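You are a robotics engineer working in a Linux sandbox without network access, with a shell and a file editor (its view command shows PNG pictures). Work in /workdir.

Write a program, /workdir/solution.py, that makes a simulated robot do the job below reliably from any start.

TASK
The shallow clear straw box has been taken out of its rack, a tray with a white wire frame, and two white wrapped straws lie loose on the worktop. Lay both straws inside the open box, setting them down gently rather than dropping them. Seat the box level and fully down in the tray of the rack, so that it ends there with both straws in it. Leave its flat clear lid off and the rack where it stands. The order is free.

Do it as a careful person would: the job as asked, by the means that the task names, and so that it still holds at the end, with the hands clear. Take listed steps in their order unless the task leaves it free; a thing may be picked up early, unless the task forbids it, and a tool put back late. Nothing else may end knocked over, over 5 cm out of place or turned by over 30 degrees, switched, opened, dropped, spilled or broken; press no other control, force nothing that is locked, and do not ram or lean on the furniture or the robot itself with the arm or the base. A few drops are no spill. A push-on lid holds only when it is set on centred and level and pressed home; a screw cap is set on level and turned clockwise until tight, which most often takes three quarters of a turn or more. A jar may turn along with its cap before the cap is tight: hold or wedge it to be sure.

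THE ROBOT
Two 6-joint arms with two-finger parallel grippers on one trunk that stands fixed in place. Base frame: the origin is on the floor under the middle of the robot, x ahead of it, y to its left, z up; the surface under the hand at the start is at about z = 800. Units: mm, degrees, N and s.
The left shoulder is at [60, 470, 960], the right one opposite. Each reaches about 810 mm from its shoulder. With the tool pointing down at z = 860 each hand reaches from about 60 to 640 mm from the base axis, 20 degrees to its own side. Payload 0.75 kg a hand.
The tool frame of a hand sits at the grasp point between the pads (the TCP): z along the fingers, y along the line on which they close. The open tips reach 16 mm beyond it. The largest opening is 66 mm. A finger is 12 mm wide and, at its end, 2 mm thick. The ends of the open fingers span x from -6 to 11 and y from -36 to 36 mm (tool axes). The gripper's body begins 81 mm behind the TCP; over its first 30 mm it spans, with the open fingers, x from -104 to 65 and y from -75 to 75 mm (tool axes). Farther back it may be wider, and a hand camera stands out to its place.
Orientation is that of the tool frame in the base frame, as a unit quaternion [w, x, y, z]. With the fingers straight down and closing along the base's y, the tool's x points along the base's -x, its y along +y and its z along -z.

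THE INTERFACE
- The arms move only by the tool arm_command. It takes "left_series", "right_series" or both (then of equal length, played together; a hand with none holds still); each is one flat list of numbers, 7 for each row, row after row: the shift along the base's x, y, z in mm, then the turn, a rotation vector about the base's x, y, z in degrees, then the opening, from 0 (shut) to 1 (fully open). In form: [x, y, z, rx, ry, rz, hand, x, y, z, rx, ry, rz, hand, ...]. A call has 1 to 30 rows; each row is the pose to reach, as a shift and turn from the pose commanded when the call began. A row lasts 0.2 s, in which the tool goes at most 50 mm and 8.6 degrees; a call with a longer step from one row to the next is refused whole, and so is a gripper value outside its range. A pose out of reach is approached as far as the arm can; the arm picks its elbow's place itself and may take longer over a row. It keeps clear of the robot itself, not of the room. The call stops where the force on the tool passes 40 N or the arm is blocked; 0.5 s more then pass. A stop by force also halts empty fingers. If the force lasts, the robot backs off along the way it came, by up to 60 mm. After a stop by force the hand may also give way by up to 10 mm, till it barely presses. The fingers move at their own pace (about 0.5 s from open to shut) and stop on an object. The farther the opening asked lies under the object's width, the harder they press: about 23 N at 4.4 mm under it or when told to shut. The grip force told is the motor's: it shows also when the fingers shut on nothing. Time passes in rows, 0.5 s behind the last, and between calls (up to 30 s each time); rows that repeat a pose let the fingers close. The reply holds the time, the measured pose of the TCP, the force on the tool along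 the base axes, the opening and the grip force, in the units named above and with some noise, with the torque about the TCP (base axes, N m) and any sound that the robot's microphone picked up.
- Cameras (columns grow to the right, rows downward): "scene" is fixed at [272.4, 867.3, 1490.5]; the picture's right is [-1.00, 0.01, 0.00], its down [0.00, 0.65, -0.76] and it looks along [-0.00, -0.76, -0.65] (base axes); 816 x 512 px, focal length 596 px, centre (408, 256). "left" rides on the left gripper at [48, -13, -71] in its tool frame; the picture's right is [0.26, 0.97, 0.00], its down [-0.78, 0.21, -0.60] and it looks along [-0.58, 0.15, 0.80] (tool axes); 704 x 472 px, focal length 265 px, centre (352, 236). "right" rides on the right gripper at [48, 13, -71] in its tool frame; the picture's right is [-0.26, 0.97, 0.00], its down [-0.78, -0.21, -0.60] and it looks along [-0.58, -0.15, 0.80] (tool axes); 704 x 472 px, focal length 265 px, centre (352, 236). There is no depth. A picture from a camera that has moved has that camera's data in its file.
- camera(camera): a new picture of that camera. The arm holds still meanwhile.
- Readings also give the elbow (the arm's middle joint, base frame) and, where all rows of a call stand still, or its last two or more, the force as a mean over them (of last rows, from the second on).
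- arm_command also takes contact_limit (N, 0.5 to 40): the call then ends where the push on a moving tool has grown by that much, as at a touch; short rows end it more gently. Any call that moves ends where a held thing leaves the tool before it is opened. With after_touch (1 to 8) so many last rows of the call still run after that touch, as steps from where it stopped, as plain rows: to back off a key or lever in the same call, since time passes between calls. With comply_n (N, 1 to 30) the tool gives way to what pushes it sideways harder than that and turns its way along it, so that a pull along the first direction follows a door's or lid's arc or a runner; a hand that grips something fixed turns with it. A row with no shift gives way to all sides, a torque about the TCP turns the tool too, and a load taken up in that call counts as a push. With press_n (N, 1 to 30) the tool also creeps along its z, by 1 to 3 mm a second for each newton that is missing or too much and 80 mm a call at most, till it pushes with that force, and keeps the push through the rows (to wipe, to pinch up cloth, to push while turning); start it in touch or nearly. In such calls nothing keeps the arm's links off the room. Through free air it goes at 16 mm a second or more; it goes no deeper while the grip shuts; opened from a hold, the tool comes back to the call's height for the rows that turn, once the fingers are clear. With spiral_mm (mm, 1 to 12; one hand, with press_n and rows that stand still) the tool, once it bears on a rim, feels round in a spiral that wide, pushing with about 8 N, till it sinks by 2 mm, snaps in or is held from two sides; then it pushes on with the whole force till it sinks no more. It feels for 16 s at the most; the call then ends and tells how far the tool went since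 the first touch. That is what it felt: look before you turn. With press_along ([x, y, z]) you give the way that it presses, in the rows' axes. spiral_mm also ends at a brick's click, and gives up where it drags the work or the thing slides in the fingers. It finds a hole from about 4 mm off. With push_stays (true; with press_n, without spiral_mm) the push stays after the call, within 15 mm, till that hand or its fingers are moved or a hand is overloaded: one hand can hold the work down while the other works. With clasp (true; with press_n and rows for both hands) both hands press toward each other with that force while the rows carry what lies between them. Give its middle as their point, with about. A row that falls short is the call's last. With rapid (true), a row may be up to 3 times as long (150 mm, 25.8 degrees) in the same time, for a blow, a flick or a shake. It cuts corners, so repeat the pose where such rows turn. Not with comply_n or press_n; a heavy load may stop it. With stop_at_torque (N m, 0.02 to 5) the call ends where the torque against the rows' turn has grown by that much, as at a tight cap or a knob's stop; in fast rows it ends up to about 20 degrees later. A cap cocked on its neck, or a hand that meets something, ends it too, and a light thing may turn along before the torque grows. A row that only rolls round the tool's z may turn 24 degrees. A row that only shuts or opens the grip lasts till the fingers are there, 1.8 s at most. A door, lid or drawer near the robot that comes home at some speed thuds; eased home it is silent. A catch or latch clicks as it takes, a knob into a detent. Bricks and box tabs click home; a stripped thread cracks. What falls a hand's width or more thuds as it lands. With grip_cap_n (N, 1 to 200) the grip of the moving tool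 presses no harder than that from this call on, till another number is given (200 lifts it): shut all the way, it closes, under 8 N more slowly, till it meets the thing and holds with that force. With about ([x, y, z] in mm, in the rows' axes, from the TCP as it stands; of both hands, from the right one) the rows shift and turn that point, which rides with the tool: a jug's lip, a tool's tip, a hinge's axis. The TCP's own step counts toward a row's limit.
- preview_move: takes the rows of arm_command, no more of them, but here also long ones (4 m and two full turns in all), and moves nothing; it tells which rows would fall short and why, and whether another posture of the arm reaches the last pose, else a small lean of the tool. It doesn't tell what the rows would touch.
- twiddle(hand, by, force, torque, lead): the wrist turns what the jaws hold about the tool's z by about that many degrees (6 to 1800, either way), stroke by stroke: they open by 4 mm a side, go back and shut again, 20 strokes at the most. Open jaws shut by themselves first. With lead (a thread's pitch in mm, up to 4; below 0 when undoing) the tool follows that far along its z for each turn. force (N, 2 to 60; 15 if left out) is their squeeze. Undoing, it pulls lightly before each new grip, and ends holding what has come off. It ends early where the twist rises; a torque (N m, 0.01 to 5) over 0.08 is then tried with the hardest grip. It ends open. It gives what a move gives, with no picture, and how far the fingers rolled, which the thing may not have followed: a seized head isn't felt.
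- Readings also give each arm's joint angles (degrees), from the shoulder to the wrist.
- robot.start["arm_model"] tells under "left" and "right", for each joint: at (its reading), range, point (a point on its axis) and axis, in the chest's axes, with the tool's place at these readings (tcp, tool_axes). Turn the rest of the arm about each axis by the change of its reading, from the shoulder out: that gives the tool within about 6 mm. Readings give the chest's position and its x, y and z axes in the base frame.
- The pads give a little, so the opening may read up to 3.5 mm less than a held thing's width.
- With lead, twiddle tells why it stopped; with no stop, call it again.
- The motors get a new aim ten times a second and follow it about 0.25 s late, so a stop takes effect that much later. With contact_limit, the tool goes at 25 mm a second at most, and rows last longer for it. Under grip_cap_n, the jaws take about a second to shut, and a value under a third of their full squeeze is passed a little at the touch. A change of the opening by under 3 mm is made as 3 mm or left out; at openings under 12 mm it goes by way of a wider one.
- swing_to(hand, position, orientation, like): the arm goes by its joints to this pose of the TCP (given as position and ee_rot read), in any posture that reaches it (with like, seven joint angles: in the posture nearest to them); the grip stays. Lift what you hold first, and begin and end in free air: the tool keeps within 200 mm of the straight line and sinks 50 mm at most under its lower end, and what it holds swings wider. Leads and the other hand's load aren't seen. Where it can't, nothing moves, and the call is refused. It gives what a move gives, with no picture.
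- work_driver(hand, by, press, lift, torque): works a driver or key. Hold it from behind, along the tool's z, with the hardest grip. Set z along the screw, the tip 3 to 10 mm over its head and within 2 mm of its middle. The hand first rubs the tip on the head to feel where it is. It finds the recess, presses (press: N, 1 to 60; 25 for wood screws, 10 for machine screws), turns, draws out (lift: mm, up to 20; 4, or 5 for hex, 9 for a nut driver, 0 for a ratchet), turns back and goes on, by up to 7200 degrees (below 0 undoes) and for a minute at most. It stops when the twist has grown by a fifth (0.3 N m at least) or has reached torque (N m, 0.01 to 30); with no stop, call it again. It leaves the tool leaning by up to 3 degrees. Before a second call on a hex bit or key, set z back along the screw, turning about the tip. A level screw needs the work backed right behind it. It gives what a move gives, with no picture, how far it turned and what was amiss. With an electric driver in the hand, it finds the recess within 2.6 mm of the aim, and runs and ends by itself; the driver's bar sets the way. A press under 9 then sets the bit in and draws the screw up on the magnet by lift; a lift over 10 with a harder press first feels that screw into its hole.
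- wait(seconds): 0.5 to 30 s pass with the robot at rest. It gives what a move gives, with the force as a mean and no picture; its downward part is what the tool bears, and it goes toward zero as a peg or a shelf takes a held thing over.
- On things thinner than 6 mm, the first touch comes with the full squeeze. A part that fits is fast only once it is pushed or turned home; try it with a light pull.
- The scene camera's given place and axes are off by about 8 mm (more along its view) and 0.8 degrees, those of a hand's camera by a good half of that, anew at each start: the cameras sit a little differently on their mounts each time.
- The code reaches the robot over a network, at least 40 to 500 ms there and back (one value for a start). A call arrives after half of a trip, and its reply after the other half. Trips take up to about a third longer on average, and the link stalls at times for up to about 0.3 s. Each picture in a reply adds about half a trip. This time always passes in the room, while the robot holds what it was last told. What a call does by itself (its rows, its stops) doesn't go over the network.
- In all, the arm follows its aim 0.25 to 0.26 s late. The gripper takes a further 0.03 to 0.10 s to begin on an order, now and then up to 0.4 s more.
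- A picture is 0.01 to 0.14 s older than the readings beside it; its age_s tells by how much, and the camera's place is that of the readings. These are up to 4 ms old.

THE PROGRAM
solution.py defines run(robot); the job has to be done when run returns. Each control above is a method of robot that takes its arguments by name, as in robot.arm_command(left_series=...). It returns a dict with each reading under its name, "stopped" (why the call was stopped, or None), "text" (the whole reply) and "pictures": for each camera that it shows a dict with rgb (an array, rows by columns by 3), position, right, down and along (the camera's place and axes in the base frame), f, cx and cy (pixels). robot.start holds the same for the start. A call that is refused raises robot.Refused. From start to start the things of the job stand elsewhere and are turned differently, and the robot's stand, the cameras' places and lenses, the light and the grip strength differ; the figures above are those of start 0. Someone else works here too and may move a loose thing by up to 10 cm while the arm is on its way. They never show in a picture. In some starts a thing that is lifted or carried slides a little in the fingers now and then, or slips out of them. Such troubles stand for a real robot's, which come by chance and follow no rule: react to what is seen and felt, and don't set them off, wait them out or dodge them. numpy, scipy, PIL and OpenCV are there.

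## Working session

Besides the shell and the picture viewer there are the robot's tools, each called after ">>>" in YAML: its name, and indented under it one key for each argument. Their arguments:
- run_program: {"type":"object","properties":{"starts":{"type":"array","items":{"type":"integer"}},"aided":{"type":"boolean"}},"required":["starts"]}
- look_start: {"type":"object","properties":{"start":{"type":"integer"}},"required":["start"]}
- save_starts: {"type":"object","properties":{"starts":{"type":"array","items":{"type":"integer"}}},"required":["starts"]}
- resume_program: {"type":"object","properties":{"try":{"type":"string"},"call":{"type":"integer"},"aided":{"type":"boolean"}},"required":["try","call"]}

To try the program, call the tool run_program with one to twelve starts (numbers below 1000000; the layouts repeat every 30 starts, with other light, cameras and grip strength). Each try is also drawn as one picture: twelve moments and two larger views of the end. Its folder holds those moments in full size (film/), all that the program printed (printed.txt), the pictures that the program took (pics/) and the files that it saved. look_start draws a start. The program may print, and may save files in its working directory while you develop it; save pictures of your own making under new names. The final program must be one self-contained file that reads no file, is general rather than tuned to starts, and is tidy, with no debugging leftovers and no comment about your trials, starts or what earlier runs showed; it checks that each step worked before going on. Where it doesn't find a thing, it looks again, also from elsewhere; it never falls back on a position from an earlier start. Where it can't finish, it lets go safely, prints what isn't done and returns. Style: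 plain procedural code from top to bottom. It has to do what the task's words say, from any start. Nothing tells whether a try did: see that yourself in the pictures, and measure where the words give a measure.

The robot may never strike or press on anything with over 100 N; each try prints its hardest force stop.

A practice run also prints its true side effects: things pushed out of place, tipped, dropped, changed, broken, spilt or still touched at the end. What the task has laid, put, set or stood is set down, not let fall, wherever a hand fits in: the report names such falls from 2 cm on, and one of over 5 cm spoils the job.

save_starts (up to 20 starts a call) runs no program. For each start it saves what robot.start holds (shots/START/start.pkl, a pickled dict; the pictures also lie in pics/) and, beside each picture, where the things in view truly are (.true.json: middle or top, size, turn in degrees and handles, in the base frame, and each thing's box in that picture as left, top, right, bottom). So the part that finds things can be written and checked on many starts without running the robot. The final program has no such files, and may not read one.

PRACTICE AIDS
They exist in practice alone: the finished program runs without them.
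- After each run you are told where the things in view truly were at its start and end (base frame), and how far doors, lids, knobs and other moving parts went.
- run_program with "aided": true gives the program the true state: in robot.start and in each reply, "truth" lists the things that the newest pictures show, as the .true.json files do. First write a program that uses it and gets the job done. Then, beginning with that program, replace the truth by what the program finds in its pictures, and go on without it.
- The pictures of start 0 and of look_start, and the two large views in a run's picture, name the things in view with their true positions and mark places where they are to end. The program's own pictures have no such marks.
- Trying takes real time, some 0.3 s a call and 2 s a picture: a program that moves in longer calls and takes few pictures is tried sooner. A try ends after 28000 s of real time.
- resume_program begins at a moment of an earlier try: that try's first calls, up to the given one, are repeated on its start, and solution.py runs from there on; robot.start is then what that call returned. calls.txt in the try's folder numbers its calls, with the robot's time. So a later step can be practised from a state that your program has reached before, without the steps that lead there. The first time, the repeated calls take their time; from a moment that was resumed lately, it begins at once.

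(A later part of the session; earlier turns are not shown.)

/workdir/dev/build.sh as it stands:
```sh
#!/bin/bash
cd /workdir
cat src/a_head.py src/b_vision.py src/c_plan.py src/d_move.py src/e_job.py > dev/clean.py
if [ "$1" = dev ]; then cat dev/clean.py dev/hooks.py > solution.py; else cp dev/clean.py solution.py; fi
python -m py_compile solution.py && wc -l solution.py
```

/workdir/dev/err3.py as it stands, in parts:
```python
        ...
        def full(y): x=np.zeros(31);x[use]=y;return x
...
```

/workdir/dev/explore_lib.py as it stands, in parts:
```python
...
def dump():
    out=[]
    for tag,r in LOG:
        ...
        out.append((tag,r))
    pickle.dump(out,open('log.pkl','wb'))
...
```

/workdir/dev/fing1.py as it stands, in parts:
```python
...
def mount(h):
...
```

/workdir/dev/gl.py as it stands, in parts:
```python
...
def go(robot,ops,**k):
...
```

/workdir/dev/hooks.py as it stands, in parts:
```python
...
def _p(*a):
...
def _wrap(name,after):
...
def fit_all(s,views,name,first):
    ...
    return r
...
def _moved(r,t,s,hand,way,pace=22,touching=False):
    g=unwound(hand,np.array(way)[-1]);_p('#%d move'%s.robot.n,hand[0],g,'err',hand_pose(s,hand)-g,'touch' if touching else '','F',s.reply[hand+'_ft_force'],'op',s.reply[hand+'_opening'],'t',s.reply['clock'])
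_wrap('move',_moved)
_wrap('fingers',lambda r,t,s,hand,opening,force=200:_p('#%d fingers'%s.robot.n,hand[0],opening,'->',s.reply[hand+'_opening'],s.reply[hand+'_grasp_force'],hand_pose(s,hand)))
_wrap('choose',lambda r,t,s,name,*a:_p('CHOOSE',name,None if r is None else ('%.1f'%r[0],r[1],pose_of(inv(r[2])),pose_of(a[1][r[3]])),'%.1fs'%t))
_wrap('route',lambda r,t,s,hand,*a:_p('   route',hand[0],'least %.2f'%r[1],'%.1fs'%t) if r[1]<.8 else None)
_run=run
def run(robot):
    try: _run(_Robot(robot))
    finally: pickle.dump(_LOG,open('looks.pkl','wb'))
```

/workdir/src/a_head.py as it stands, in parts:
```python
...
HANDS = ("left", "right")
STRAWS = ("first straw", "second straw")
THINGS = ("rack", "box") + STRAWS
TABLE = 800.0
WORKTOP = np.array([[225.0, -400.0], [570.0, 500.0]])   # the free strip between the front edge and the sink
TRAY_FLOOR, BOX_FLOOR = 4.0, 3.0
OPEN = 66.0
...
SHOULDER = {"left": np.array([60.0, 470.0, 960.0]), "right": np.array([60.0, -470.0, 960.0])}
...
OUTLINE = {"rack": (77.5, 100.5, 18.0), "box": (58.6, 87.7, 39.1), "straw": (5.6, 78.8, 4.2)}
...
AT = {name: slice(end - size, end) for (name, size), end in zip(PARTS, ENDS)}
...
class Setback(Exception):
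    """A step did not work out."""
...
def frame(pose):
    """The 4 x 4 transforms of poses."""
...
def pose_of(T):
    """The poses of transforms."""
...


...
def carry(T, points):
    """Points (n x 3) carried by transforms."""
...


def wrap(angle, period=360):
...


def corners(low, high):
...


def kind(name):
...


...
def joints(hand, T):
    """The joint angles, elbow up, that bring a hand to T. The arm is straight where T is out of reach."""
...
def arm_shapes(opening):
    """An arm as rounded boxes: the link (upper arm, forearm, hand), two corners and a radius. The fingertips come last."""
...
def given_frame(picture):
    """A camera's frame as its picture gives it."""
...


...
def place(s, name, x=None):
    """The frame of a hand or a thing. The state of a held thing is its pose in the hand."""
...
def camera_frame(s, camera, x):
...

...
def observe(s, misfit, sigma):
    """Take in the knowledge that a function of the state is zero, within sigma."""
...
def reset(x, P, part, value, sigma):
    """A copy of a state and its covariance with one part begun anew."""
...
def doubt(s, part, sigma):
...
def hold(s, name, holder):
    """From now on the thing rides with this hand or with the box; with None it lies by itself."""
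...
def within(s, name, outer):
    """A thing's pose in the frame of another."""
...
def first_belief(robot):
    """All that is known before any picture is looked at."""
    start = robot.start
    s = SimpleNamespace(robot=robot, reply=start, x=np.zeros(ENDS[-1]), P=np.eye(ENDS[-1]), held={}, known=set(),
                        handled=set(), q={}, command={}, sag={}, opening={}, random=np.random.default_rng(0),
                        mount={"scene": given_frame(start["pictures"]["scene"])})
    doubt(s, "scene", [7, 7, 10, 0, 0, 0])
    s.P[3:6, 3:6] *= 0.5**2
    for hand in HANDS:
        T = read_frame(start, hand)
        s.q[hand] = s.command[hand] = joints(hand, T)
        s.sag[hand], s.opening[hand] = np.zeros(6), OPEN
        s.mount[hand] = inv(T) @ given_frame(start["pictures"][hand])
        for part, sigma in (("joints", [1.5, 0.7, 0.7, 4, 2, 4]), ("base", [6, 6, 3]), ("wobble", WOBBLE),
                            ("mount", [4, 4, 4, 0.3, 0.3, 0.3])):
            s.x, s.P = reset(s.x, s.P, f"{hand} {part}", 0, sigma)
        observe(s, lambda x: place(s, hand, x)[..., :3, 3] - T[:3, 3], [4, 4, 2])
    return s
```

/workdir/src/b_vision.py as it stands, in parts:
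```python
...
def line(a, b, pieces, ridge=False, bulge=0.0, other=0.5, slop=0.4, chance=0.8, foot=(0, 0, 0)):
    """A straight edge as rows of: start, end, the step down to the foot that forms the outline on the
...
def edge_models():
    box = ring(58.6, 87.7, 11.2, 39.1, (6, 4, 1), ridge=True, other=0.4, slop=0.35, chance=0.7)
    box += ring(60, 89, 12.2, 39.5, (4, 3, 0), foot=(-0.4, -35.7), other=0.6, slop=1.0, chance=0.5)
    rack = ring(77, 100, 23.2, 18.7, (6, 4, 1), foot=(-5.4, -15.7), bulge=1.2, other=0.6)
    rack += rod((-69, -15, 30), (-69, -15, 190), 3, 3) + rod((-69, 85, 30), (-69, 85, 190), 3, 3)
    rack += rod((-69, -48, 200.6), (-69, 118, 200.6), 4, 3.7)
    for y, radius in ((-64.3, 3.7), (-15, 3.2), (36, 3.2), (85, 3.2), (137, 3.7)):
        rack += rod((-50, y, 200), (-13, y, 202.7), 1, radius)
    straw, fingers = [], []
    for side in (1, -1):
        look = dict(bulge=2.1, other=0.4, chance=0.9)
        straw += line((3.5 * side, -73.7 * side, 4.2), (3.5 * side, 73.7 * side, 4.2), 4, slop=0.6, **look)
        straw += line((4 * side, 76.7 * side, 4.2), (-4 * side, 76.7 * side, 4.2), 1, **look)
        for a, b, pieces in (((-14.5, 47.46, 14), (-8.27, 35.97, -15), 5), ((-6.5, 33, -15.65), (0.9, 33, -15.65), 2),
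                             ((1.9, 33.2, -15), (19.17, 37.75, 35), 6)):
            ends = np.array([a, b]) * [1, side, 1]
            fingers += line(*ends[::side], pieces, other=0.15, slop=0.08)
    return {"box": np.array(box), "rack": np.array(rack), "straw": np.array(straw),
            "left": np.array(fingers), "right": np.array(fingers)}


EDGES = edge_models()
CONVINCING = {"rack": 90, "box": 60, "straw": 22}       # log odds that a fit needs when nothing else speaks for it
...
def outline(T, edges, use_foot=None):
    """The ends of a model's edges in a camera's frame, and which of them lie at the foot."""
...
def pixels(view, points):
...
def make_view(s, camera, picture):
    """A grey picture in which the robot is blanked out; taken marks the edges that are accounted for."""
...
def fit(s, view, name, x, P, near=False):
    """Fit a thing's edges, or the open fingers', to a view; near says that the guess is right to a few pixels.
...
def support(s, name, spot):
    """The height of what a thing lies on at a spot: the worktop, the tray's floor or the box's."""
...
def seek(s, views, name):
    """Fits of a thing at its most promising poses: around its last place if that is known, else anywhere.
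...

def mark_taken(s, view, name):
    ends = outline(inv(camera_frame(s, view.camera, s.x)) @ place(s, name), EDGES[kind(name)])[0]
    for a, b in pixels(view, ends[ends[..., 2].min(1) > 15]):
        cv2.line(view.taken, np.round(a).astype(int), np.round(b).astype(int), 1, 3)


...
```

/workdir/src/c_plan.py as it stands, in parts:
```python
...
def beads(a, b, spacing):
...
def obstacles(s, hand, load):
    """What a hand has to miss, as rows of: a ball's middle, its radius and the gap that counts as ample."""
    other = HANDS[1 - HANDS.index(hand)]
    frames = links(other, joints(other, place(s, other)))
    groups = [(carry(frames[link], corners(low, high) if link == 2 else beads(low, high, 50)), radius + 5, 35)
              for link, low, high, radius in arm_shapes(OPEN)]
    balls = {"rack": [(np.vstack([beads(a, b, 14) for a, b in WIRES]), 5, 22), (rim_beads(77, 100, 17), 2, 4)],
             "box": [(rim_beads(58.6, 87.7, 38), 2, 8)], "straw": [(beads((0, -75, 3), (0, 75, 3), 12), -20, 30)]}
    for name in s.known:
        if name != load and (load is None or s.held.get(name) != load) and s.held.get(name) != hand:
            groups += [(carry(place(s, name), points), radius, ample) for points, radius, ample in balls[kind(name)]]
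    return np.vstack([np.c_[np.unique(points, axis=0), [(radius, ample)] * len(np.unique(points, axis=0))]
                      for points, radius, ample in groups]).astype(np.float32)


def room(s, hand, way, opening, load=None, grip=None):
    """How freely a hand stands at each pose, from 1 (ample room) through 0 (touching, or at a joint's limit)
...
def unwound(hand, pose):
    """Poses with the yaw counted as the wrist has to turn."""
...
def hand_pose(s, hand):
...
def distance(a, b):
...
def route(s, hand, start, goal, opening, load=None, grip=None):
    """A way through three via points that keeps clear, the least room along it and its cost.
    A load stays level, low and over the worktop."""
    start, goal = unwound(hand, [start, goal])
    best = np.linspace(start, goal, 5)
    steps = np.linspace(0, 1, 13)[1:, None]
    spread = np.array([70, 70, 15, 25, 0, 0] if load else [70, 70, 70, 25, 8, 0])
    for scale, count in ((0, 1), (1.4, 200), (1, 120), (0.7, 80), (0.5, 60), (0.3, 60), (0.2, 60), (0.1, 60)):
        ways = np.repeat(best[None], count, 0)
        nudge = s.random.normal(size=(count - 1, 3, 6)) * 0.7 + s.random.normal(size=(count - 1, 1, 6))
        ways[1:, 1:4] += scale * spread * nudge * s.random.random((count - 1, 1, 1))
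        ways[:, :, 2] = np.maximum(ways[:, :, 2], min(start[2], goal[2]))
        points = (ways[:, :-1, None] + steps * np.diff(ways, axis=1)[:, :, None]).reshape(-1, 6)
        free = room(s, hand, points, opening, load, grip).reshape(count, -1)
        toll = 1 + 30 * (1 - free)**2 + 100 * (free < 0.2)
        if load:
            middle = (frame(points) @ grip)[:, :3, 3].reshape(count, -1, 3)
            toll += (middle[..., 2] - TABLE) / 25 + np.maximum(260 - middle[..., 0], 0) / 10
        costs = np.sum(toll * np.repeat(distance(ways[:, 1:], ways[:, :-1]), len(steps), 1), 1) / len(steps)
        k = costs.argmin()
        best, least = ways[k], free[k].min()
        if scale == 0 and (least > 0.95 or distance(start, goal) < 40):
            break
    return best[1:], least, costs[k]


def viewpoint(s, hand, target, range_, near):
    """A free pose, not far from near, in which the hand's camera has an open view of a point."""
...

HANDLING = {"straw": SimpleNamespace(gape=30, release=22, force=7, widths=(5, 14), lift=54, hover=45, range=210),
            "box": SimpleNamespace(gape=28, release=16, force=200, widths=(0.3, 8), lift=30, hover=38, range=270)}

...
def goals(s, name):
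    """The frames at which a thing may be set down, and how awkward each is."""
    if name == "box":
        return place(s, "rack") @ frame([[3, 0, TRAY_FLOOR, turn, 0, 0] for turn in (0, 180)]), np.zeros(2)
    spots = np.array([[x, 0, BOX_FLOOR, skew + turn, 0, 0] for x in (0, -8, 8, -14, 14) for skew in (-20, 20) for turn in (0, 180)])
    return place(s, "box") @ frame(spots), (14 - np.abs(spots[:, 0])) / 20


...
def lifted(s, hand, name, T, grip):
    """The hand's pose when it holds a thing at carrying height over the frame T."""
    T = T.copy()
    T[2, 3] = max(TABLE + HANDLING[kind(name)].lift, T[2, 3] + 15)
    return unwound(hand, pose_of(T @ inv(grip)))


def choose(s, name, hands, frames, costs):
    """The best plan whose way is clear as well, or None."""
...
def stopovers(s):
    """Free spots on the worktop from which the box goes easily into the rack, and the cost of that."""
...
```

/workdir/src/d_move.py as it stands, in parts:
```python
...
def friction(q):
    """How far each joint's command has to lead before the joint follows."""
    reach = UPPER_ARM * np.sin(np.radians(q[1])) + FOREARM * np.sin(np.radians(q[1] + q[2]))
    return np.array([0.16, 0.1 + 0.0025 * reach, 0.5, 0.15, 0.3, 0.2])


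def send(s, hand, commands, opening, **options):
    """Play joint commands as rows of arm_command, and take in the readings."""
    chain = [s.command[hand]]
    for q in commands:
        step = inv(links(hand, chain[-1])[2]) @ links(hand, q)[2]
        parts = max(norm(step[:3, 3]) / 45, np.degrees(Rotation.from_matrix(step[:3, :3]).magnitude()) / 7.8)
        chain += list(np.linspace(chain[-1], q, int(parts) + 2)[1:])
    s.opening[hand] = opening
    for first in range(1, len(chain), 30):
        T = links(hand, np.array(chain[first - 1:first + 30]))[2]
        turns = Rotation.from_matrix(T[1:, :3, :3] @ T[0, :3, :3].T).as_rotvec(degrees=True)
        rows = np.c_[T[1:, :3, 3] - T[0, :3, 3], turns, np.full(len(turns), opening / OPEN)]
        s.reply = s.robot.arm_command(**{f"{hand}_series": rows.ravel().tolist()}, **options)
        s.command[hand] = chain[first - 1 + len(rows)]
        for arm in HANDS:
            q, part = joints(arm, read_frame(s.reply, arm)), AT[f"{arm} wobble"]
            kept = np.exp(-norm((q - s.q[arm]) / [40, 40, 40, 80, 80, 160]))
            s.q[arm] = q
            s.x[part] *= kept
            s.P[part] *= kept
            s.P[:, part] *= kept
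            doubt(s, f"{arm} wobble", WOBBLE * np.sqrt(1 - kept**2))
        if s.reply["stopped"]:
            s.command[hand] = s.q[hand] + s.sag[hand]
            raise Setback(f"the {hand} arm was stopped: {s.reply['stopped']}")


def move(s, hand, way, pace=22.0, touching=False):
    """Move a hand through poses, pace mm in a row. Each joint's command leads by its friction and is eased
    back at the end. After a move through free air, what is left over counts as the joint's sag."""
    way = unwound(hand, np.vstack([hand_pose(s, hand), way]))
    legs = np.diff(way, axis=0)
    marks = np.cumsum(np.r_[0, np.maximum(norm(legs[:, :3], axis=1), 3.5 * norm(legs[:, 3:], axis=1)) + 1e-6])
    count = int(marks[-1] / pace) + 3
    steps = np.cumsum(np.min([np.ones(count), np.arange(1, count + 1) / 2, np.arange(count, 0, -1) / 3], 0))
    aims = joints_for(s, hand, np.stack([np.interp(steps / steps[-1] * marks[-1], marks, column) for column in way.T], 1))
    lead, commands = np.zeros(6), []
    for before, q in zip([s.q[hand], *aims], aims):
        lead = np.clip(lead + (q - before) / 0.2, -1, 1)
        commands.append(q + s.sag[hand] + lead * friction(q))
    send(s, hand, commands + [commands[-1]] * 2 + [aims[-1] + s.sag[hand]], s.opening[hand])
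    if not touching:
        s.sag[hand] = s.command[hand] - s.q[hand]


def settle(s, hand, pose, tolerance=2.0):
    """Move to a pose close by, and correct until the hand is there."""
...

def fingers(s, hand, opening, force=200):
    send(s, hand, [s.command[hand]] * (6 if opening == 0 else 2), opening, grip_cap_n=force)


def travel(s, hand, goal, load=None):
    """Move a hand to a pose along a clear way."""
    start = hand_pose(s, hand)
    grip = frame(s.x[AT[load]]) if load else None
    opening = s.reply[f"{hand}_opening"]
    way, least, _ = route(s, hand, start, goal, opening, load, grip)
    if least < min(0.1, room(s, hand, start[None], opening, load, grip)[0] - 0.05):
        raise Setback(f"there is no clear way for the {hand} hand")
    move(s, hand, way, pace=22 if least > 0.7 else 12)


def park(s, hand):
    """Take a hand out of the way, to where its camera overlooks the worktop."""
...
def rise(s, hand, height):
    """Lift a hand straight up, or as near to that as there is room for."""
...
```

View /workdir/dev/v.png

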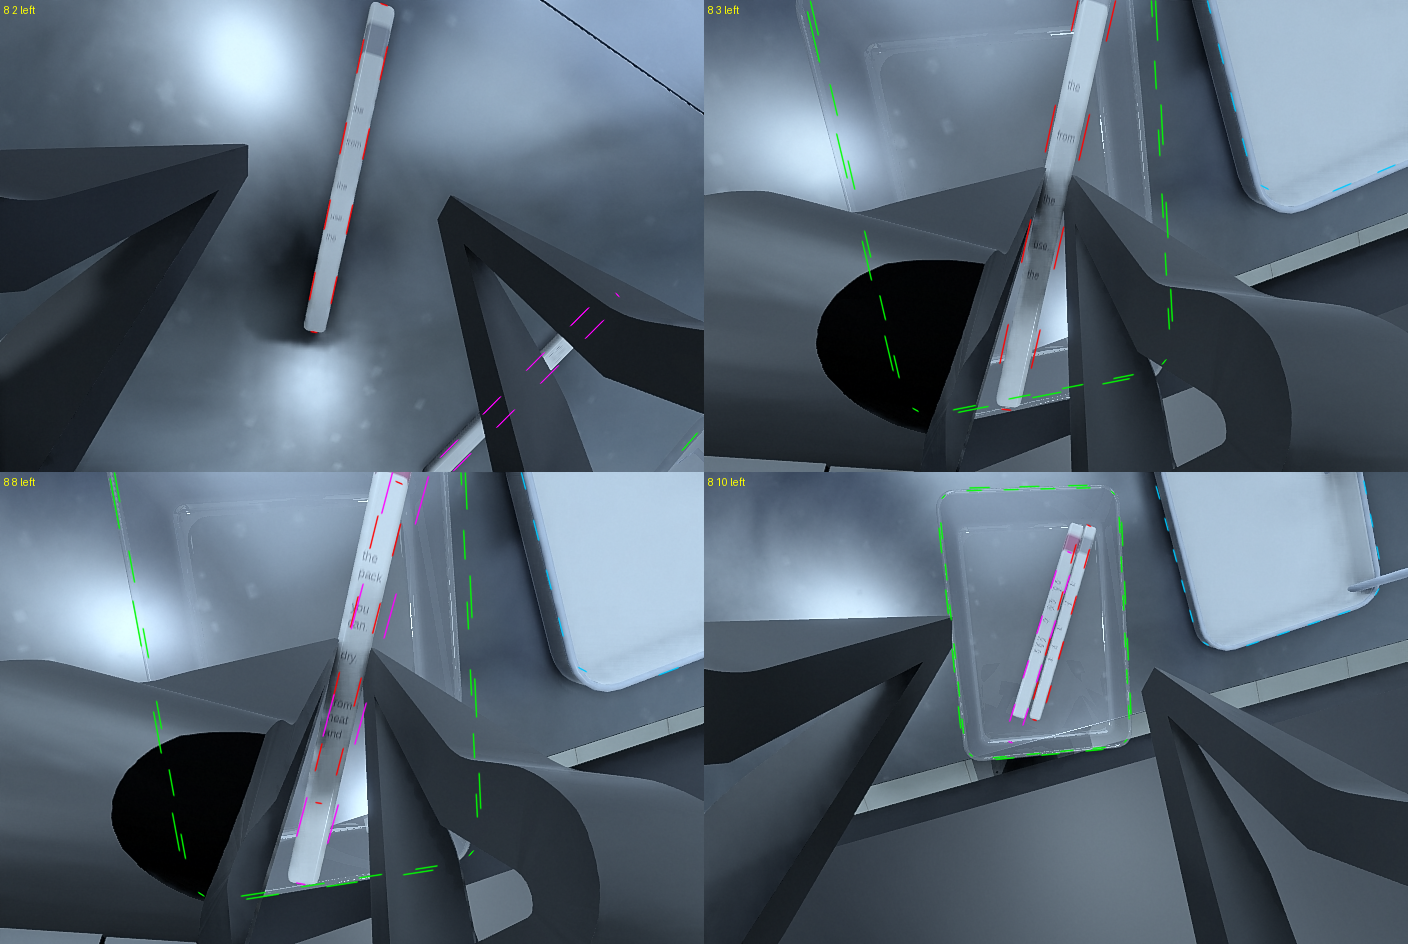

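```bash
cd /workdir && cp -r src src_v1 && python - <<'EOF'
import re
def sub(path, old, new, count=1):
    t=open(path).read()
    assert t.count(old)>=1,(path,old)
    open(path,'w').write(t.replace(old,new,count))
A,B,C,D='src/a_head.py','src/b_vision.py','src/c_plan.py','src/d_move.py'
sub(A,"TRAY_FLOOR, BOX_FLOOR = 4.0, 3.0","TRAY_FLOOR, BOX_FLOOR = 4.0, 4.0")
sub(A,"handled=set(), q={},","handled=set(), origin=None, stopovers=0, q={},")
# band edges
sub(B,"""        straw += line((4 * side, 76.7 * side, 4.2), (-4 * side, 76.7 * side, 4.2), 1, **look)
""","""        straw += line((4 * side, 76.7 * side, 4.2), (-4 * side, 76.7 * side, 4.2), 1, **look)
        for x, y in ((3.5, 57.5), (-3.5, 69.5)):        # a dark band lies near one of the ends
            straw += line((x * side, y * side, 6), (-x * side, y * side, 6), 1, other=0.1, slop=0.6, chance=0.4)
""")
t=open(B).read()
t=t[:t.index("def mark_taken")]+'''def mark_taken(s, view, names):
    """Mark the edges of these things in a view, and the whole of a straw, as accounted for."""
    view.taken[:] = 0
    for name in names:
        ends = outline(inv(camera_frame(s, view.camera, s.x)) @ place(s, name), EDGES[kind(name)])[0]
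        ends = np.round(pixels(view, ends[ends[..., 2].min(1) > 15])).astype(np.int32)
        cv2.polylines(view.taken, list(ends), False, 1, 3)
        if name in STRAWS and len(ends):
            cv2.fillConvexPoly(view.taken, cv2.convexHull(ends.reshape(-1, 2)), 1)


def look(s, cameras, hunt=()):
    """Take pictures and bring the belief up to date. The things in hunt are also sought afresh, as are those
    that are in view but don't fit. Gives the names of the things that were seen."""
    views = []
    for camera in cameras:
        picture = s.robot.camera(camera=camera)["pictures"][camera]
        if camera in HANDS:
            s.q[camera] = joints(camera, given_frame(picture) @ inv(s.mount[camera]))
            if s.reply[f"{camera}_opening"] > OPEN - 1:
                fingers = fit(s, make_view(s, camera, picture), camera, s.x, s.P)
                if fingers.score > 25:
                    s.x, s.P = fingers.x, fingers.P
        views.append(make_view(s, camera, picture))
    seen = set()
    for name in THINGS:
        in_hand = s.held.get(name) in HANDS
        for view in views:
            mark_taken(s, view, () if in_hand and name in STRAWS else s.known - {name})
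        fits, enough = [], CONVINCING[kind(name)]
        if name in s.known:
            doubt(s, name, [0.3, 0.3, 0, 0.15, 0, 0])
            fits.append(fit_all(s, views, name, SimpleNamespace(score=0.0, share=0.0, x=s.x, P=s.P)))
        amiss = fits and fits[0].share > 0.6 and fits[0].score < enough
        if (name in hunt or amiss) and not in_hand:
            fits += [f for f in seek(s, views, name) if f.score > max([enough] + [8 + old.score for old in fits])]
        best = max(fits, key=lambda f: f.score, default=None)
        if best and best.score > enough / 2:
            s.x, s.P = best.x, best.P
            s.known.add(name)
            seen.add(name)
    return seen


'''
open(B,'w').write(t)

sub(C,'''    groups = [(carry(frames[link], corners(low, high) if link == 2 else beads(low, high, 50)), radius + 5, 35)
              for link, low, high, radius in arm_shapes(OPEN)]
''','''    groups = [(carry(frames[link], np.unique(corners(low, high), axis=0) if link == 2 else beads(low, high, 50)), radius + 5, 35)
              for link, low, high, radius in arm_shapes(OPEN)]
''')
sub(C,'''    for name in s.known:
        if name != load and (load is None or s.held.get(name) != load) and s.held.get(name) != hand:
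''','''    for name in sorted(s.known - {load}):
        if s.held.get(name, "nothing") not in (hand, load):
''')
sub(C,'''    return np.vstack([np.c_[np.unique(points, axis=0), [(radius, ample)] * len(np.unique(points, axis=0))]
                      for points, radius, ample in groups]).astype(np.float32)''',
'''    return np.vstack([np.c_[points, [(radius, ample)] * len(points)] for points, radius, ample in groups]).astype(np.float32)''')
sub(C,'''    best = np.linspace(start, goal, 5)
''','''    best = np.linspace(start, goal, 5)
    if load:
        best[2:4, 2] = best[:, 2].max()
''')
sub(C,"if scale == 0 and (least > 0.95 or distance(start, goal) < 40):","if scale == 0 and (least > 0.95 and not load or distance(start, goal) < 40):")
sub(C,'''HANDLING = {"straw": SimpleNamespace(gape=30, release=22, force=7, widths=(5, 14), lift=54, hover=45, range=210),
            "box": SimpleNamespace(gape=28, release=16, force=200, widths=(0.3, 8), lift=30, hover=38, range=270)}''',
'''# The openings for taking and for letting go, the lift that clears the rim of the thing's container,
# the height of the hand's last look over its grip, and the range of a close look.
HANDLING = {"straw": SimpleNamespace(gape=30, release=19, lift=44, hover=45, range=210),
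            "box": SimpleNamespace(gape=28, release=16, lift=26, hover=38, range=270)}''')
sub(C,'''    return place(s, "box") @ frame(spots), (14 - np.abs(spots[:, 0])) / 20
''','''    frames, costs = place(s, "box") @ frame(spots), (14 - np.abs(spots[:, 0])) / 10
    spine = beads((0, -76, 0), (0, 76, 0), 4)
    for other in set(STRAWS) - {name}:
        gaps = norm(carry(frames, spine)[:, :, None] - carry(place(s, other), spine), axis=-1).min((1, 2))
        costs += np.maximum(24 - gaps, 0) / 4
    return frames, costs
''')
sub(C,'''    T = T.copy()
    T[2, 3] = max(TABLE + HANDLING[kind(name)].lift, T[2, 3] + 15)
    return unwound(hand, pose_of(T @ inv(grip)))''','''    lift = HANDLING[kind(name)].lift if support(s, name, T[:2, 3]) > TABLE else 20
    return unwound(hand, pose_of(T @ inv(grip))) + [0, 0, lift, 0, 0, 0]''')

sub(D,"return np.array([0.16, 0.1 + 0.0025 * reach, 0.5, 0.15, 0.3, 0.2])","return 0.7 * np.array([0.16, 0.1 + 0.0025 * reach, 0.5, 0.15, 0.3, 0.2])")
sub(D,'''def send(s, hand, commands, opening, **options):
    """Play joint commands as rows of arm_command, and take in the readings."""''','''def send(s, hand, commands, openings):
    """Play joint commands as rows of arm_command, and take in the readings. The last opening holds from then on."""''')
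sub(D,'''    s.opening[hand] = opening
    for first''','''    openings = np.r_[openings, [openings[-1]] * len(chain)]
    s.opening[hand] = openings[-1]
    for first''')
sub(D,"np.full(len(turns), opening / OPEN)]","openings[first - 1:][:len(turns)] / OPEN]")
sub(D,"rows.ravel().tolist()}, **options)","rows.ravel().tolist()})")
sub(D,"[aims[-1] + s.sag[hand]], s.opening[hand])","[aims[-1] + s.sag[hand]], [s.opening[hand]])")
sub(D,'''def fingers(s, hand, opening, force=200):
    send(s, hand, [s.command[hand]] * (6 if opening == 0 else 2), opening, grip_cap_n=force)
''','''def fingers(s, hand, opening):
    send(s, hand, [s.command[hand]] * (6 if opening == 0 else 2), [opening])


def pinch(s, hand):
    """Close the fingers on a straw, which a full grip would crush. The jaws move by whole millimetres, and squeeze
    on if they stay over half a millimetre wider than asked: so they are sent just under the straw's width,
    and then asked for nearly that width."""
    width = 2 * OUTLINE["straw"][0] - 0.1
    for _ in range(4):
        fingers(s, hand, width + 7)
        stop = width - 1.2 + (s.reply[f"{hand}_opening"] - width + 1.21) % 1
        send(s, hand, [s.command[hand]] * 2, [stop + 0.3, np.clip(width - 0.2, stop + 0.3, stop + 0.75)])
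        if s.reply[f"{hand}_grasp_force"] > 1.6:
            return
        width = min(width, s.reply[f"{hand}_opening"])
''')
sub(D,'''    way, least, _ = route(s, hand, start, goal, opening, load, grip)
    if least < min(0.1, room(s, hand, start[None], opening, load, grip)[0] - 0.05):
        raise Setback(f"there is no clear way for the {hand} hand")
    move(s, hand, way, pace=22 if least > 0.7 else 12)
''','''    at_ends = room(s, hand, np.array([start, goal]), opening, load, grip)
    for wanted in (0.5, 0.35, 0.2, 0.1):
        way, least, _ = route(s, hand, start, goal, opening, load, grip)
        if least > min(wanted, at_ends[0] - 0.05, max(at_ends[1] - 0.05, 0.1)):
            return move(s, hand, way, pace=22 if least > 0.7 else 12)
    raise Setback(f"there is no clear way for the {hand} hand")
''')
EOF
cat > src/e_job.py <<'EOF'
# ---------------------------------------------------------------- the job

def inside(s, straw):
    """Whether a straw lies in the box, all of it under the rim."""
    T = frame(within(s, straw, "box"))
    return bool(np.all(np.abs(T[:2, 3]) < [55, 45]) and T[2, 3] + 76 * abs(T[2, 1]) < 28)


def seated(s):
    """Whether the box stands level on the tray's floor."""
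    feet = carry(frame(within(s, "box", "rack")), corners((-55, -84, 0), (55, 84, 0)))
    return bool(np.all(np.abs(feet - [0, 0, TRAY_FLOOR]) < [72, 94, 6]))


def still_to_do(s):
    """The things that aren't known to be where they belong."""
    straws = [straw for straw in STRAWS if not ({straw, "box"} <= s.known and inside(s, straw))]
    return straws + ["box"] * (not ({"box", "rack"} <= s.known and seated(s)))


def sort_straws(s):
    """Straws that lie in the box go where the box goes."""
    for straw in STRAWS:
        if {straw, "box"} <= s.known and s.held.get(straw) not in HANDS:
            hold(s, straw, "box" if inside(s, straw) else None)


def inspect(s, name, hand, near=None):
    """Look closely at where a thing is believed to be. Tells whether it was seen."""
    target = place(s, name)[:3, 3] + [0, 0, 20]
    travel(s, hand, viewpoint(s, hand, target, HANDLING[kind(name)].range, hand_pose(s, hand) if near is None else near))
    if s.opening[hand] < OPEN:
        fingers(s, hand, OPEN)
    seen = look(s, [hand, "scene"], hunt=[name])
    sort_straws(s)
    return name in seen


def survey(s):
    """Park the hands and find all things; for those that don't show, look again from along the worktop."""
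    for hand in HANDS:
        park(s, hand)
    missing = set(THINGS) - look(s, ["scene", *HANDS], hunt=THINGS) - set(s.held)
    for hand, x, y in (("left", 400, 50), ("left", 400, 250), ("right", 380, -180), ("left", 330, 380), ("left", 480, 180)):
        if missing:
            s.known -= missing - {"rack"}
            travel(s, hand, viewpoint(s, hand, np.array([x, y, TABLE]), 300, hand_pose(s, hand)))
            missing -= look(s, ["scene", hand], hunt=missing)
            park(s, hand)
    sort_straws(s)
    if missing:
        raise Setback("not found: " + ", ".join(sorted(missing)))


def gripped(s, hand, name):
    if name == "box":
        return 0.3 < s.reply[f"{hand}_opening"] < 8
    return s.reply[f"{hand}_grasp_force"] > 0.8


def check_grip(s, hand, name):
    if not gripped(s, hand, name):
        raise Setback(f"the {name} is not between the fingers")


def pick_up(s, name, hand, grip):
    """Take a thing in this grip, after a close look at it, and lift it."""
    how = HANDLING[kind(name)]
    up = np.array([0, 0, how.hover, 0, 0, 0])

    def grasp():
        return unwound(hand, pose_of(place(s, name) @ inv(grip)))

    planned = grasp()
    seen = inspect(s, name, hand, planned + up)
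    for _ in range(3):
        if not seen or distance(grasp(), planned) > 25:
            raise Setback(f"the {name} is no longer where it was")
        travel(s, hand, grasp() + up)
        seen = name in look(s, [hand, "scene"], hunt=[name])
        if seen and distance(grasp() + up, hand_pose(s, hand)) < 14:
            break
    else:
        raise Setback(f"the {hand} hand does not get over the {name}")
    fingers(s, hand, how.gape)
    settle(s, hand, grasp() + 0.6 * up)
    s.handled.add(name)
    if name == "box":
        settle(s, hand, grasp())
        fingers(s, hand, 0)
    else:
        settle(s, hand, grasp() + 0.18 * up)
        touch_down(s, hand, grasp())
        pinch(s, hand)
    check_grip(s, hand, name)
    s.origin = place(s, name)
    hold(s, name, hand)
    doubt(s, name, [1, 6, 1, 4, 1, 1.5])                # closing has centred the thing between the pads and turned it in line
    observe(s, lambda x: pose_of(frame(x[..., AT[name]]) @ inv(grip))[..., [1, 3]], [0.7, 0.7])
    move(s, hand, [lifted(s, hand, name, place(s, name), frame(s.x[AT[name]]))], pace=8)
    check_grip(s, hand, name)


def loosen(s, name, much):
    """Allow for a held thing's sliding and turning between the pads."""
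    grip = frame(s.x[AT[name]])
    slides = np.diag([5, 0.5, 3, 0.7, 4, 2 if name == "box" else 0.1]) * much
    change = wrap(pose_of(frame(1e-3 * slides) @ grip) - s.x[AT[name]]) / 1e-3
    s.P[AT[name], AT[name]] += change.T @ change


def line_up(s, name, hand, spot, base):
    """Bring the held thing over a spot in the frame of base, and correct by sight until it is there."""
    helper = HANDS[1 - HANDS.index(hand)]
    cameras = [hand, "scene"]

    def above():
        return lifted(s, hand, name, place(s, base) @ spot, frame(s.x[AT[name]]))

    for attempt in range(5):
        if attempt == 0 or distance(above(), hand_pose(s, hand)) > 20:
            travel(s, hand, above(), name)
        settle(s, hand, above(), 3)
        if name == "box" and attempt == 0:
            target = place(s, name)[:3, 3] + [0, 0, 20]
            travel(s, helper, viewpoint(s, helper, target, HANDLING[name].range, hand_pose(s, helper)))
            cameras.insert(1, helper)
        check_grip(s, hand, name)
        loosen(s, name, 1 if attempt == 0 else 0.3)
        look(s, cameras, hunt=[base] if attempt == 0 else [])
        if distance(above(), hand_pose(s, hand)) < 7:
            break
    settle(s, hand, above())


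def set_down(s, name, hand, T):
    """Lower the held thing until it rests at the frame T, and let go."""
    pose = unwound(hand, pose_of(T @ inv(frame(s.x[AT[name]]))))
    if room(s, hand, pose[None], HANDLING[kind(name)].release, name)[0] < 0:
        raise Setback(f"there is no room to set the {name} down")
    settle(s, hand, pose + [0, 0, 10, 0, 0, 0], 2.5)
    touch_down(s, hand, pose - [0, 0, 1, 0, 0, 0])
    check_grip(s, hand, name)
    let_go(s, hand)


def let_go(s, hand):
    """Open the fingers a little and lift them clear. What they held lies below them, or has to be sought."""
    opening = max(s.reply[f"{hand}_opening"], s.opening[hand]) + 8
    for name in [name for name in THINGS if s.held.get(name) == hand]:
        hold(s, name, None)
        x, y, _, yaw, _, _ = s.x[AT[name]]
        rest = [x, y, support(s, name, (x, y)), yaw, 0, 0]
        s.x, s.P = reset(s.x, s.P, name, rest, [4, 4, 3, 3, 2 if name == "box" else 0.4, 2])
        opening = max(opening, HANDLING[kind(name)].release)
        if not gripped(s, hand, name):
            s.known.discard(name)
    fingers(s, hand, min(opening, OPEN))
    if hand_pose(s, hand)[2] < TABLE + 75:
        rise(s, hand, TABLE + 80 - hand_pose(s, hand)[2])


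def transfer(s, name):
    """Take a straw into the box, or the box into the tray or, failing that, to a spot from which it gets there."""
    base = "rack" if name == "box" else "box"
    frames, costs = goals(s, name)
    plan = choose(s, name, HANDS, frames, costs)
    if name == "box" and (plan is None or plan[0] > 6 + 2 * s.stopovers):
        spots, onward = stopovers(s)
        detour = choose(s, name, HANDS, spots, onward + 3)
        if detour and (plan is None or detour[0] < plan[0]):
            plan, frames = detour, spots
            s.stopovers += 1
    if plan is None:
        raise Setback(f"there is no way to take the {name} where it belongs")
    _, hand, grip, k = plan
    spot = inv(place(s, base)) @ frames[k]
    pick_up(s, name, hand, grip)
    line_up(s, name, hand, spot, base)
    set_down(s, name, hand, place(s, base) @ spot)
    inspect(s, name, hand)


def recover(s):
    """Put back whatever a hand still holds or, if that has failed, set it down where it is. Open the hands."""
    for hand in HANDS:
        for name in THINGS:
            if s.held.get(name) == hand and gripped(s, hand, name):
                origin, s.origin = s.origin, None
                if origin is not None:
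                    travel(s, hand, lifted(s, hand, name, origin, frame(s.x[AT[name]])), name)
                height = place(s, name)[2, 3] - support(s, name, place(s, name)[:2, 3])
                touch_down(s, hand, hand_pose(s, hand) - [0, 0, height, 0, 0, 0])
        if s.opening[hand] < OPEN:
            let_go(s, hand)


def draw_back(s):
    """Take the hands up and toward their shoulders, away from whatever stands on the worktop."""
    for hand in HANDS:
        start = hand_pose(s, hand)
        inward = (SHOULDER[hand] - start[:3])[:2]
        move(s, hand, [start + [*(50 * inward / norm(inward)), np.clip(1080 - start[2], 0, 45), 0, 0, 0]], pace=12)


def run(robot):
    s = first_belief(robot)
    draw_back(s)
    for rounds_left in range(14, -1, -1):
        try:
            recover(s)
            survey(s)
            if not still_to_do(s):
                break
            if rounds_left > 1:
                transfer(s, still_to_do(s)[0])
        except (Setback, robot.Refused) as setback:
            print("Setback:", setback)
    print("Not done: " + ", ".join(still_to_do(s)) if still_to_do(s) else "Both straws lie in the box, and the box is seated.")
EOF
python - <<'EOF'
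def sub(path, old, new, count=1):
    t=open(path).read()
    assert t.count(old)>=1,(path,old)
    open(path,'w').write(t.replace(old,new,count))
D='/workdir/src/d_move.py'
sub(D,'''def fingers(s, hand, opening):''','''def touch_down(s, hand, pose):
    """Lower a hand slowly to a pose at which it may meet something, and take the push off again."""
    move(s, hand, [pose], pace=4, touching=True)
    gap = hand_pose(s, hand)[2] - pose[2]
    if gap > 1.5:
        move(s, hand, [pose - [0, 0, min(gap, 4), 0, 0, 0]], pace=4, touching=True)
        send(s, hand, [s.q[hand] + s.sag[hand]], [s.opening[hand]])


def fingers(s, hand, opening):''')
H='/workdir/dev/hooks.py'
sub(H,"lambda r,t,s,hand,opening,force=200:","lambda r,t,s,hand,opening:")
sub(H,"'op',s.reply[hand+'_opening'],","'op',s.reply[hand+'_opening'],s.reply[hand+'_grasp_force'],")
sub(H,"_run=run",'''_wrap('pinch',lambda r,t,s,hand:_p('#%d pinch'%s.robot.n,'%.2f'%s.opening[hand],'->',s.reply[hand+'_opening'],s.reply[hand+'_grasp_force'],hand_pose(s,hand)))
_SENT=[];_send=send
def send(s,hand,commands,openings):
    rec=dict(hand=hand,q0=s.q[hand].copy(),c0=s.command[hand].copy(),commands=np.array(commands),held=dict(s.held),t0=s.reply['clock'],z=hand_pose(s,hand)[2])
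    try: _send(s,hand,commands,openings)
    finally:
        rec.update(q=s.q[hand].copy(),t=s.reply['clock'],stopped=s.reply.get('stopped'),z1=hand_pose(s,hand)[2]);_SENT.append(rec)
        if len(openings)>1: _p('   jaws',np.round(openings,2).tolist(),s.reply[hand+'_opening'],s.reply[hand+'_grasp_force'],'%.1fs'%(rec['t']-rec['t0']))
_run=run''')
sub(H,"finally: pickle.dump(_LOG,open('looks.pkl','wb'))","finally: pickle.dump(_LOG,open('looks.pkl','wb'));pickle.dump(_SENT,open('sent.pkl','wb'))")
EOF
dev/build.sh dev; df -h /workdir | tail -1
```

```text
1183 solution.py
/dev/vda        252G  2.1G   80G   3% /
```

>>> run_program:
  starts: [15]
  aided: true

```text
start 15: the program ran to its end; ended at 684 s after 372 calls; force stops 0; side effects: none; picture: runs/022_start15/film.png
truly, at the start (base frame, mm): wrapped straw middle [348.0, 89.0, 803.0], turned -108.0 degrees; clear straw box middle [289.0, -94.0, 820.0], turned -100.0 degrees; wrapped straw middle [413.0, 234.0, 803.0], turned -77.0 degrees; cup rack top [343.0, -292.0, 804.0], turned 93.0 degrees; cup rack middle [321.0, -293.0, 904.0], turned 93.0 degrees
truly, at the end (base frame, mm): wrapped straw middle [348.0, 89.0, 803.0], turned -108.0 degrees; clear straw box middle [289.0, -94.0, 820.0], turned -100.0 degrees; wrapped straw middle [457.0, 153.0, 803.0], turned -81.0 degrees; cup rack top [343.0, -292.0, 804.0], turned 93.0 degrees; cup rack middle [321.0, -293.0, 904.0], turned 93.0 degrees; glove box middle [450.0, 550.0, 821.0], turned -90.0 degrees; straw box lid middle [330.0, -650.0, 802.0], turned -90.0 degrees; bottle cap middle [616.0, 341.0, 917.0], turned -30.0 degrees; jar lid middle [638.0, 428.0, 902.0], turned -90.0 degrees; sesame oil bottle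 middle [616.0, 341.0, 870.0], turned -30.0 degrees
truly, parts that move: top left unit drawer slides from 0 (shut) to 273 (open) mm: 0 at the start, 0 to 0 on the way, 0 at the end; turntable tray turns from 0 (shut) to 360 (open) degrees: -0 at the start, -0 to -0 on the way, -0 at the end
Setback: the first straw is not between the fingers
Setback: the first straw is not between the fingers
Setback: the first straw is not between the fingers
Setback: the first straw is not between the fingers
Setback: the first straw is not between the fingers
Setback: the first straw is not between the fingers
Setback: the first straw is not between the fingers
Setback: the first straw is not between the fingers
Setback: the first straw is not between the fingers
Setback: the first straw is not between the fingers
Setback: the first straw is not between the fingers
Setback: the first straw is not between the fingers
Setback: the first straw is not between the fingers
Not done: first straw, second straw, box
```

```bash
cd /workdir && grep -n -E "jaws|pinch|fingers|touch|!" runs/022_start15/trace.txt | head -70 | cut -c1-200
```

```text
23:#14 fingers l 30 -> 29.9 0.1 [ 409.7  232.   862.1 -167.5   15.     0.3]
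27:#18 move l [ 411.1  232.7  815.6 -167.6   15.    -0. ] err [ 1.1 -1.3  3.   0.   0.2  0.3] touch F [-2.7, 2.4, 4.5] op 29.9 0.1 t 47.6
28:#19 move l [ 411.1  232.7  812.5 -167.6   15.    -0. ] err [ 2.5 -2.   5.5 -0.5  0.5  0.7] touch F [1.8, -2.5, 8.9] op 29.9 0.1 t 49.6
29:#21 fingers l 18.1 -> 18.0 0.2 [ 413.3  230.5  817.9 -168.5   15.1    0.7]
30:   jaws [10.31, 10.76] 10.0 0.2 1.1s
31:#23 fingers l 17.0 -> 17.0 0.0 [ 413.9  230.7  818.2 -168.5   15.4    0.6]
32:   jaws [9.31, 9.76] 9.9 0.1 1.2s
33:#25 fingers l 16.9 -> 16.8 0.1 [ 413.9  230.7  818.3 -168.6   15.5    0.6]
34:   jaws [9.11, 9.56] 9.9 0.0 1.0s
35:#27 fingers l 16.9 -> 16.8 0.0 [ 413.8  230.7  818.3 -168.6   15.4    0.6]
36:   jaws [9.11, 9.56] 9.7 0.0 1.1s
37:#28 pinch 9.56 -> 9.7 0.0 [ 414.5  230.1  818.3 -168.6   15.6    0.7]
38:#29 fingers l 17.7 -> 17.7 0.0 [ 413.9  230.   818.  -168.6   15.2    0.8]
41:#32 fingers l 66.0 -> 66.0 0.0 [ 234.9  403.8 1092.7  -53.3  -16.5    1. ]
60:#42 fingers l 30 -> 29.9 0.2 [ 411.4  228.4  862.6 -167.8   14.7    0.6]
63:#45 move l [ 413.   229.4  815.7 -167.8   15.    -0. ] err [0.5 0.2 2.7 0.2 0.3 0.2] touch F [0.4, -0.8, 5.6] op 30.1 0.4 t 98.2
64:#46 move l [ 413.   229.4  812.9 -167.8   15.    -0. ] err [ 2.4 -1.4  5.2 -0.   0.6  0.7] touch F [0.7, -0.4, 5.9] op 29.8 0.1 t 100.2
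65:#48 fingers l 18.1 -> 18.0 0.1 [ 414.5  227.4  818.  -167.6   15.3    1. ]
66:   jaws [10.31, 10.76] 9.9 0.0 1.2s
67:#50 fingers l 16.9 -> 16.8 0.0 [ 415.6  227.9  818.3 -167.5   15.7    0.9]
68:   jaws [9.11, 9.56] 9.9 0.0 1.1s
69:#52 fingers l 16.9 -> 16.8 0.0 [ 415.5  228.   818.2 -167.5   15.7    0.9]
70:   jaws [9.11, 9.56] 9.5 0.1 1.0s
71:#54 fingers l 16.5 -> 16.7 0.1 [ 415.3  228.   818.2 -167.6   15.6    0.9]
72:   jaws [9.01, 9.3] 9.2 0.0 1.2s
73:#55 pinch 9.30 -> 9.2 0.0 [ 414.1  227.4  817.8 -167.5   15.3    1. ]
74:#56 fingers l 17.3 -> 17.2 0.1 [ 415.1  228.1  818.1 -167.6   15.6    0.9]
77:#59 fingers l 66.0 -> 66.0 0.1 [ 236.   403.6 1091.3  -53.6  -16.6    0.8]
96:#69 fingers l 30 -> 29.9 0.0 [ 415.   224.1  862.5 -168.2   14.9    0.4]
100:#73 move l [ 417.   224.3  815.8 -168.3   14.9   -0. ] err [ 1.1 -0.2  2.5  0.1  0.4  0.1] touch F [-7.4, 7.1, 1.6] op 29.9 0.1 t 150.1
101:#74 move l [ 417.   224.3  813.3 -168.3   14.9   -0. ] err [ 2.9 -1.8  4.9 -0.2  0.6  0.6] touch F [-0.6, 1.5, 5.0] op 29.9 0.0 t 152.0
102:#76 fingers l 18.1 -> 18.0 0.0 [ 420.2  222.4  818.3 -168.3   15.7    0.5]
103:   jaws [10.31, 10.76] 10.0 0.1 1.1s
104:#78 fingers l 17.0 -> 17.0 0.0 [ 420.5  222.5  818.4 -168.1   15.8    0.6]
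105:   jaws [9.31, 9.76] 10.0 0.2 1.2s
106:#80 fingers l 17.0 -> 17.0 0.0 [ 419.5  221.7  818.  -168.7   15.4    0.6]
107:   jaws [9.31, 9.76] 10.0 0.1 1.2s
108:#82 fingers l 17.0 -> 17.0 0.0 [ 420.1  222.1  818.5 -168.2   15.7    0.6]
109:   jaws [9.31, 9.76] 10.0 0.0 1.1s
110:#83 pinch 9.76 -> 10.0 0.0 [ 420.3  222.2  818.5 -168.2   15.8    0.6]
111:#84 fingers l 18.0 -> 18.0 0.0 [ 419.8  221.8  817.9 -168.7   15.5    0.5]
114:#87 fingers l 66.0 -> 66.0 0.1 [ 235.5  403.9 1091.8  -53.6  -16.5    0.7]
133:#97 fingers l 30 -> 29.9 0.1 [ 418.1  216.2  863.9 -168.9   15.     0.7]
137:#101 move l [ 420.   217.3  815.5 -168.7   15.1   -0.1] err [-0.2 -1.4  2.4 -0.2 -0.2  0.3] touch F [-1.6, 0.3, 2.5] op 29.8 0.1 t 200.7
138:#102 move l [ 420.   217.3  813.1 -168.7   15.1   -0.1] err [ 1.5 -2.3  4.6  0.1  0.3  0.8] touch F [-2.7, 2.5, 2.2] op 29.8 0.0 t 202.7
139:#104 fingers l 18.1 -> 17.9 0.1 [ 421.5  214.8  817.8 -168.6   15.5    0.7]
140:   jaws [10.21, 10.66] 9.9 0.1 1.2s
141:#106 fingers l 16.9 -> 16.8 0.1 [ 421.5  214.7  817.9 -168.5   15.5    0.8]
142:   jaws [9.11, 9.56] 9.5 0.0 1.0s
143:#108 fingers l 16.5 -> 16.7 0.1 [ 421.5  214.6  818.  -168.6   15.5    0.7]
144:   jaws [9.01, 9.3] 9.2 0.1 1.1s
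145:#110 fingers l 16.2 -> 16.2 0.1 [ 421.5  214.5  818.  -168.5   15.5    0.8]
146:   jaws [8.51, 8.96] 8.3 0.0 1.2s
147:#111 pinch 8.96 -> 8.3 0.0 [ 421.5  214.5  818.1 -168.5   15.5    0.8]
148:#112 fingers l 16.96 -> 17.3 0.1 [ 421.3  214.4  817.9 -168.3   15.5    0.8]
151:#115 fingers l 66.0 -> 65.5 0.0 [ 235.7  404.4 1091.6  -53.8  -16.6    0.9]
170:#125 fingers l 30 -> 30.4 0.1 [ 415.3  210.8  857.6 -169.7   29.4   -0.2]
174:#129 move l [ 419.9  210.4  814.7 -169.    30.3   -0.3] err [ 2.3 -1.1  5.9  0.2  0.4  0.5] touch F [-5.4, 5.6, 4.9] op 30.4 0.0 t 251.3
175:#130 move l [ 419.9  210.4  810.7 -169.    30.3   -0.3] err [ 4.  -1.9  9.3 -0.4  0.7  0.4] touch F [-3.7, 3.1, 9.6] op 30.4 0.1 t 253.7
176:#132 fingers l 18.1 -> 18.5 0.1 [ 424.6  208.1  820.7 -169.3   31.1    0.3]
177:   jaws [10.81, 10.9] 10.5 0.1 1.2s
178:#134 fingers l 17.5 -> 17.5 0.1 [ 425.1  208.   821.  -169.3   31.3    0.2]
179:   jaws [9.81, 10.26] 8.8 0.1 1.0s
180:#136 fingers l 15.8 -> 16.0 0.1 [ 424.6  207.8  820.8 -169.3   31.     0.3]
181:   jaws [8.31, 8.6] 7.8 0.1 1.1s
182:#138 fingers l 14.8 -> 15.0 0.1 [ 425.5  208.1  821.3 -169.    31.2    0.4]
183:   jaws [7.31, 7.6] 7.7 0.0 1.2s
184:#139 pinch 7.60 -> 7.7 0.0 [ 424.9  207.7  821.  -168.9   31.1    0.4]
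185:#140 fingers l 15.7 -> 15.6 0.0 [ 424.8  207.4  820.8 -169.2   31.     0.5]
188:#143 fingers l 66.0 -> 66.0 0.0 [ 236.   410.6 1092.4  -51.5  -14.8    1.6]
```

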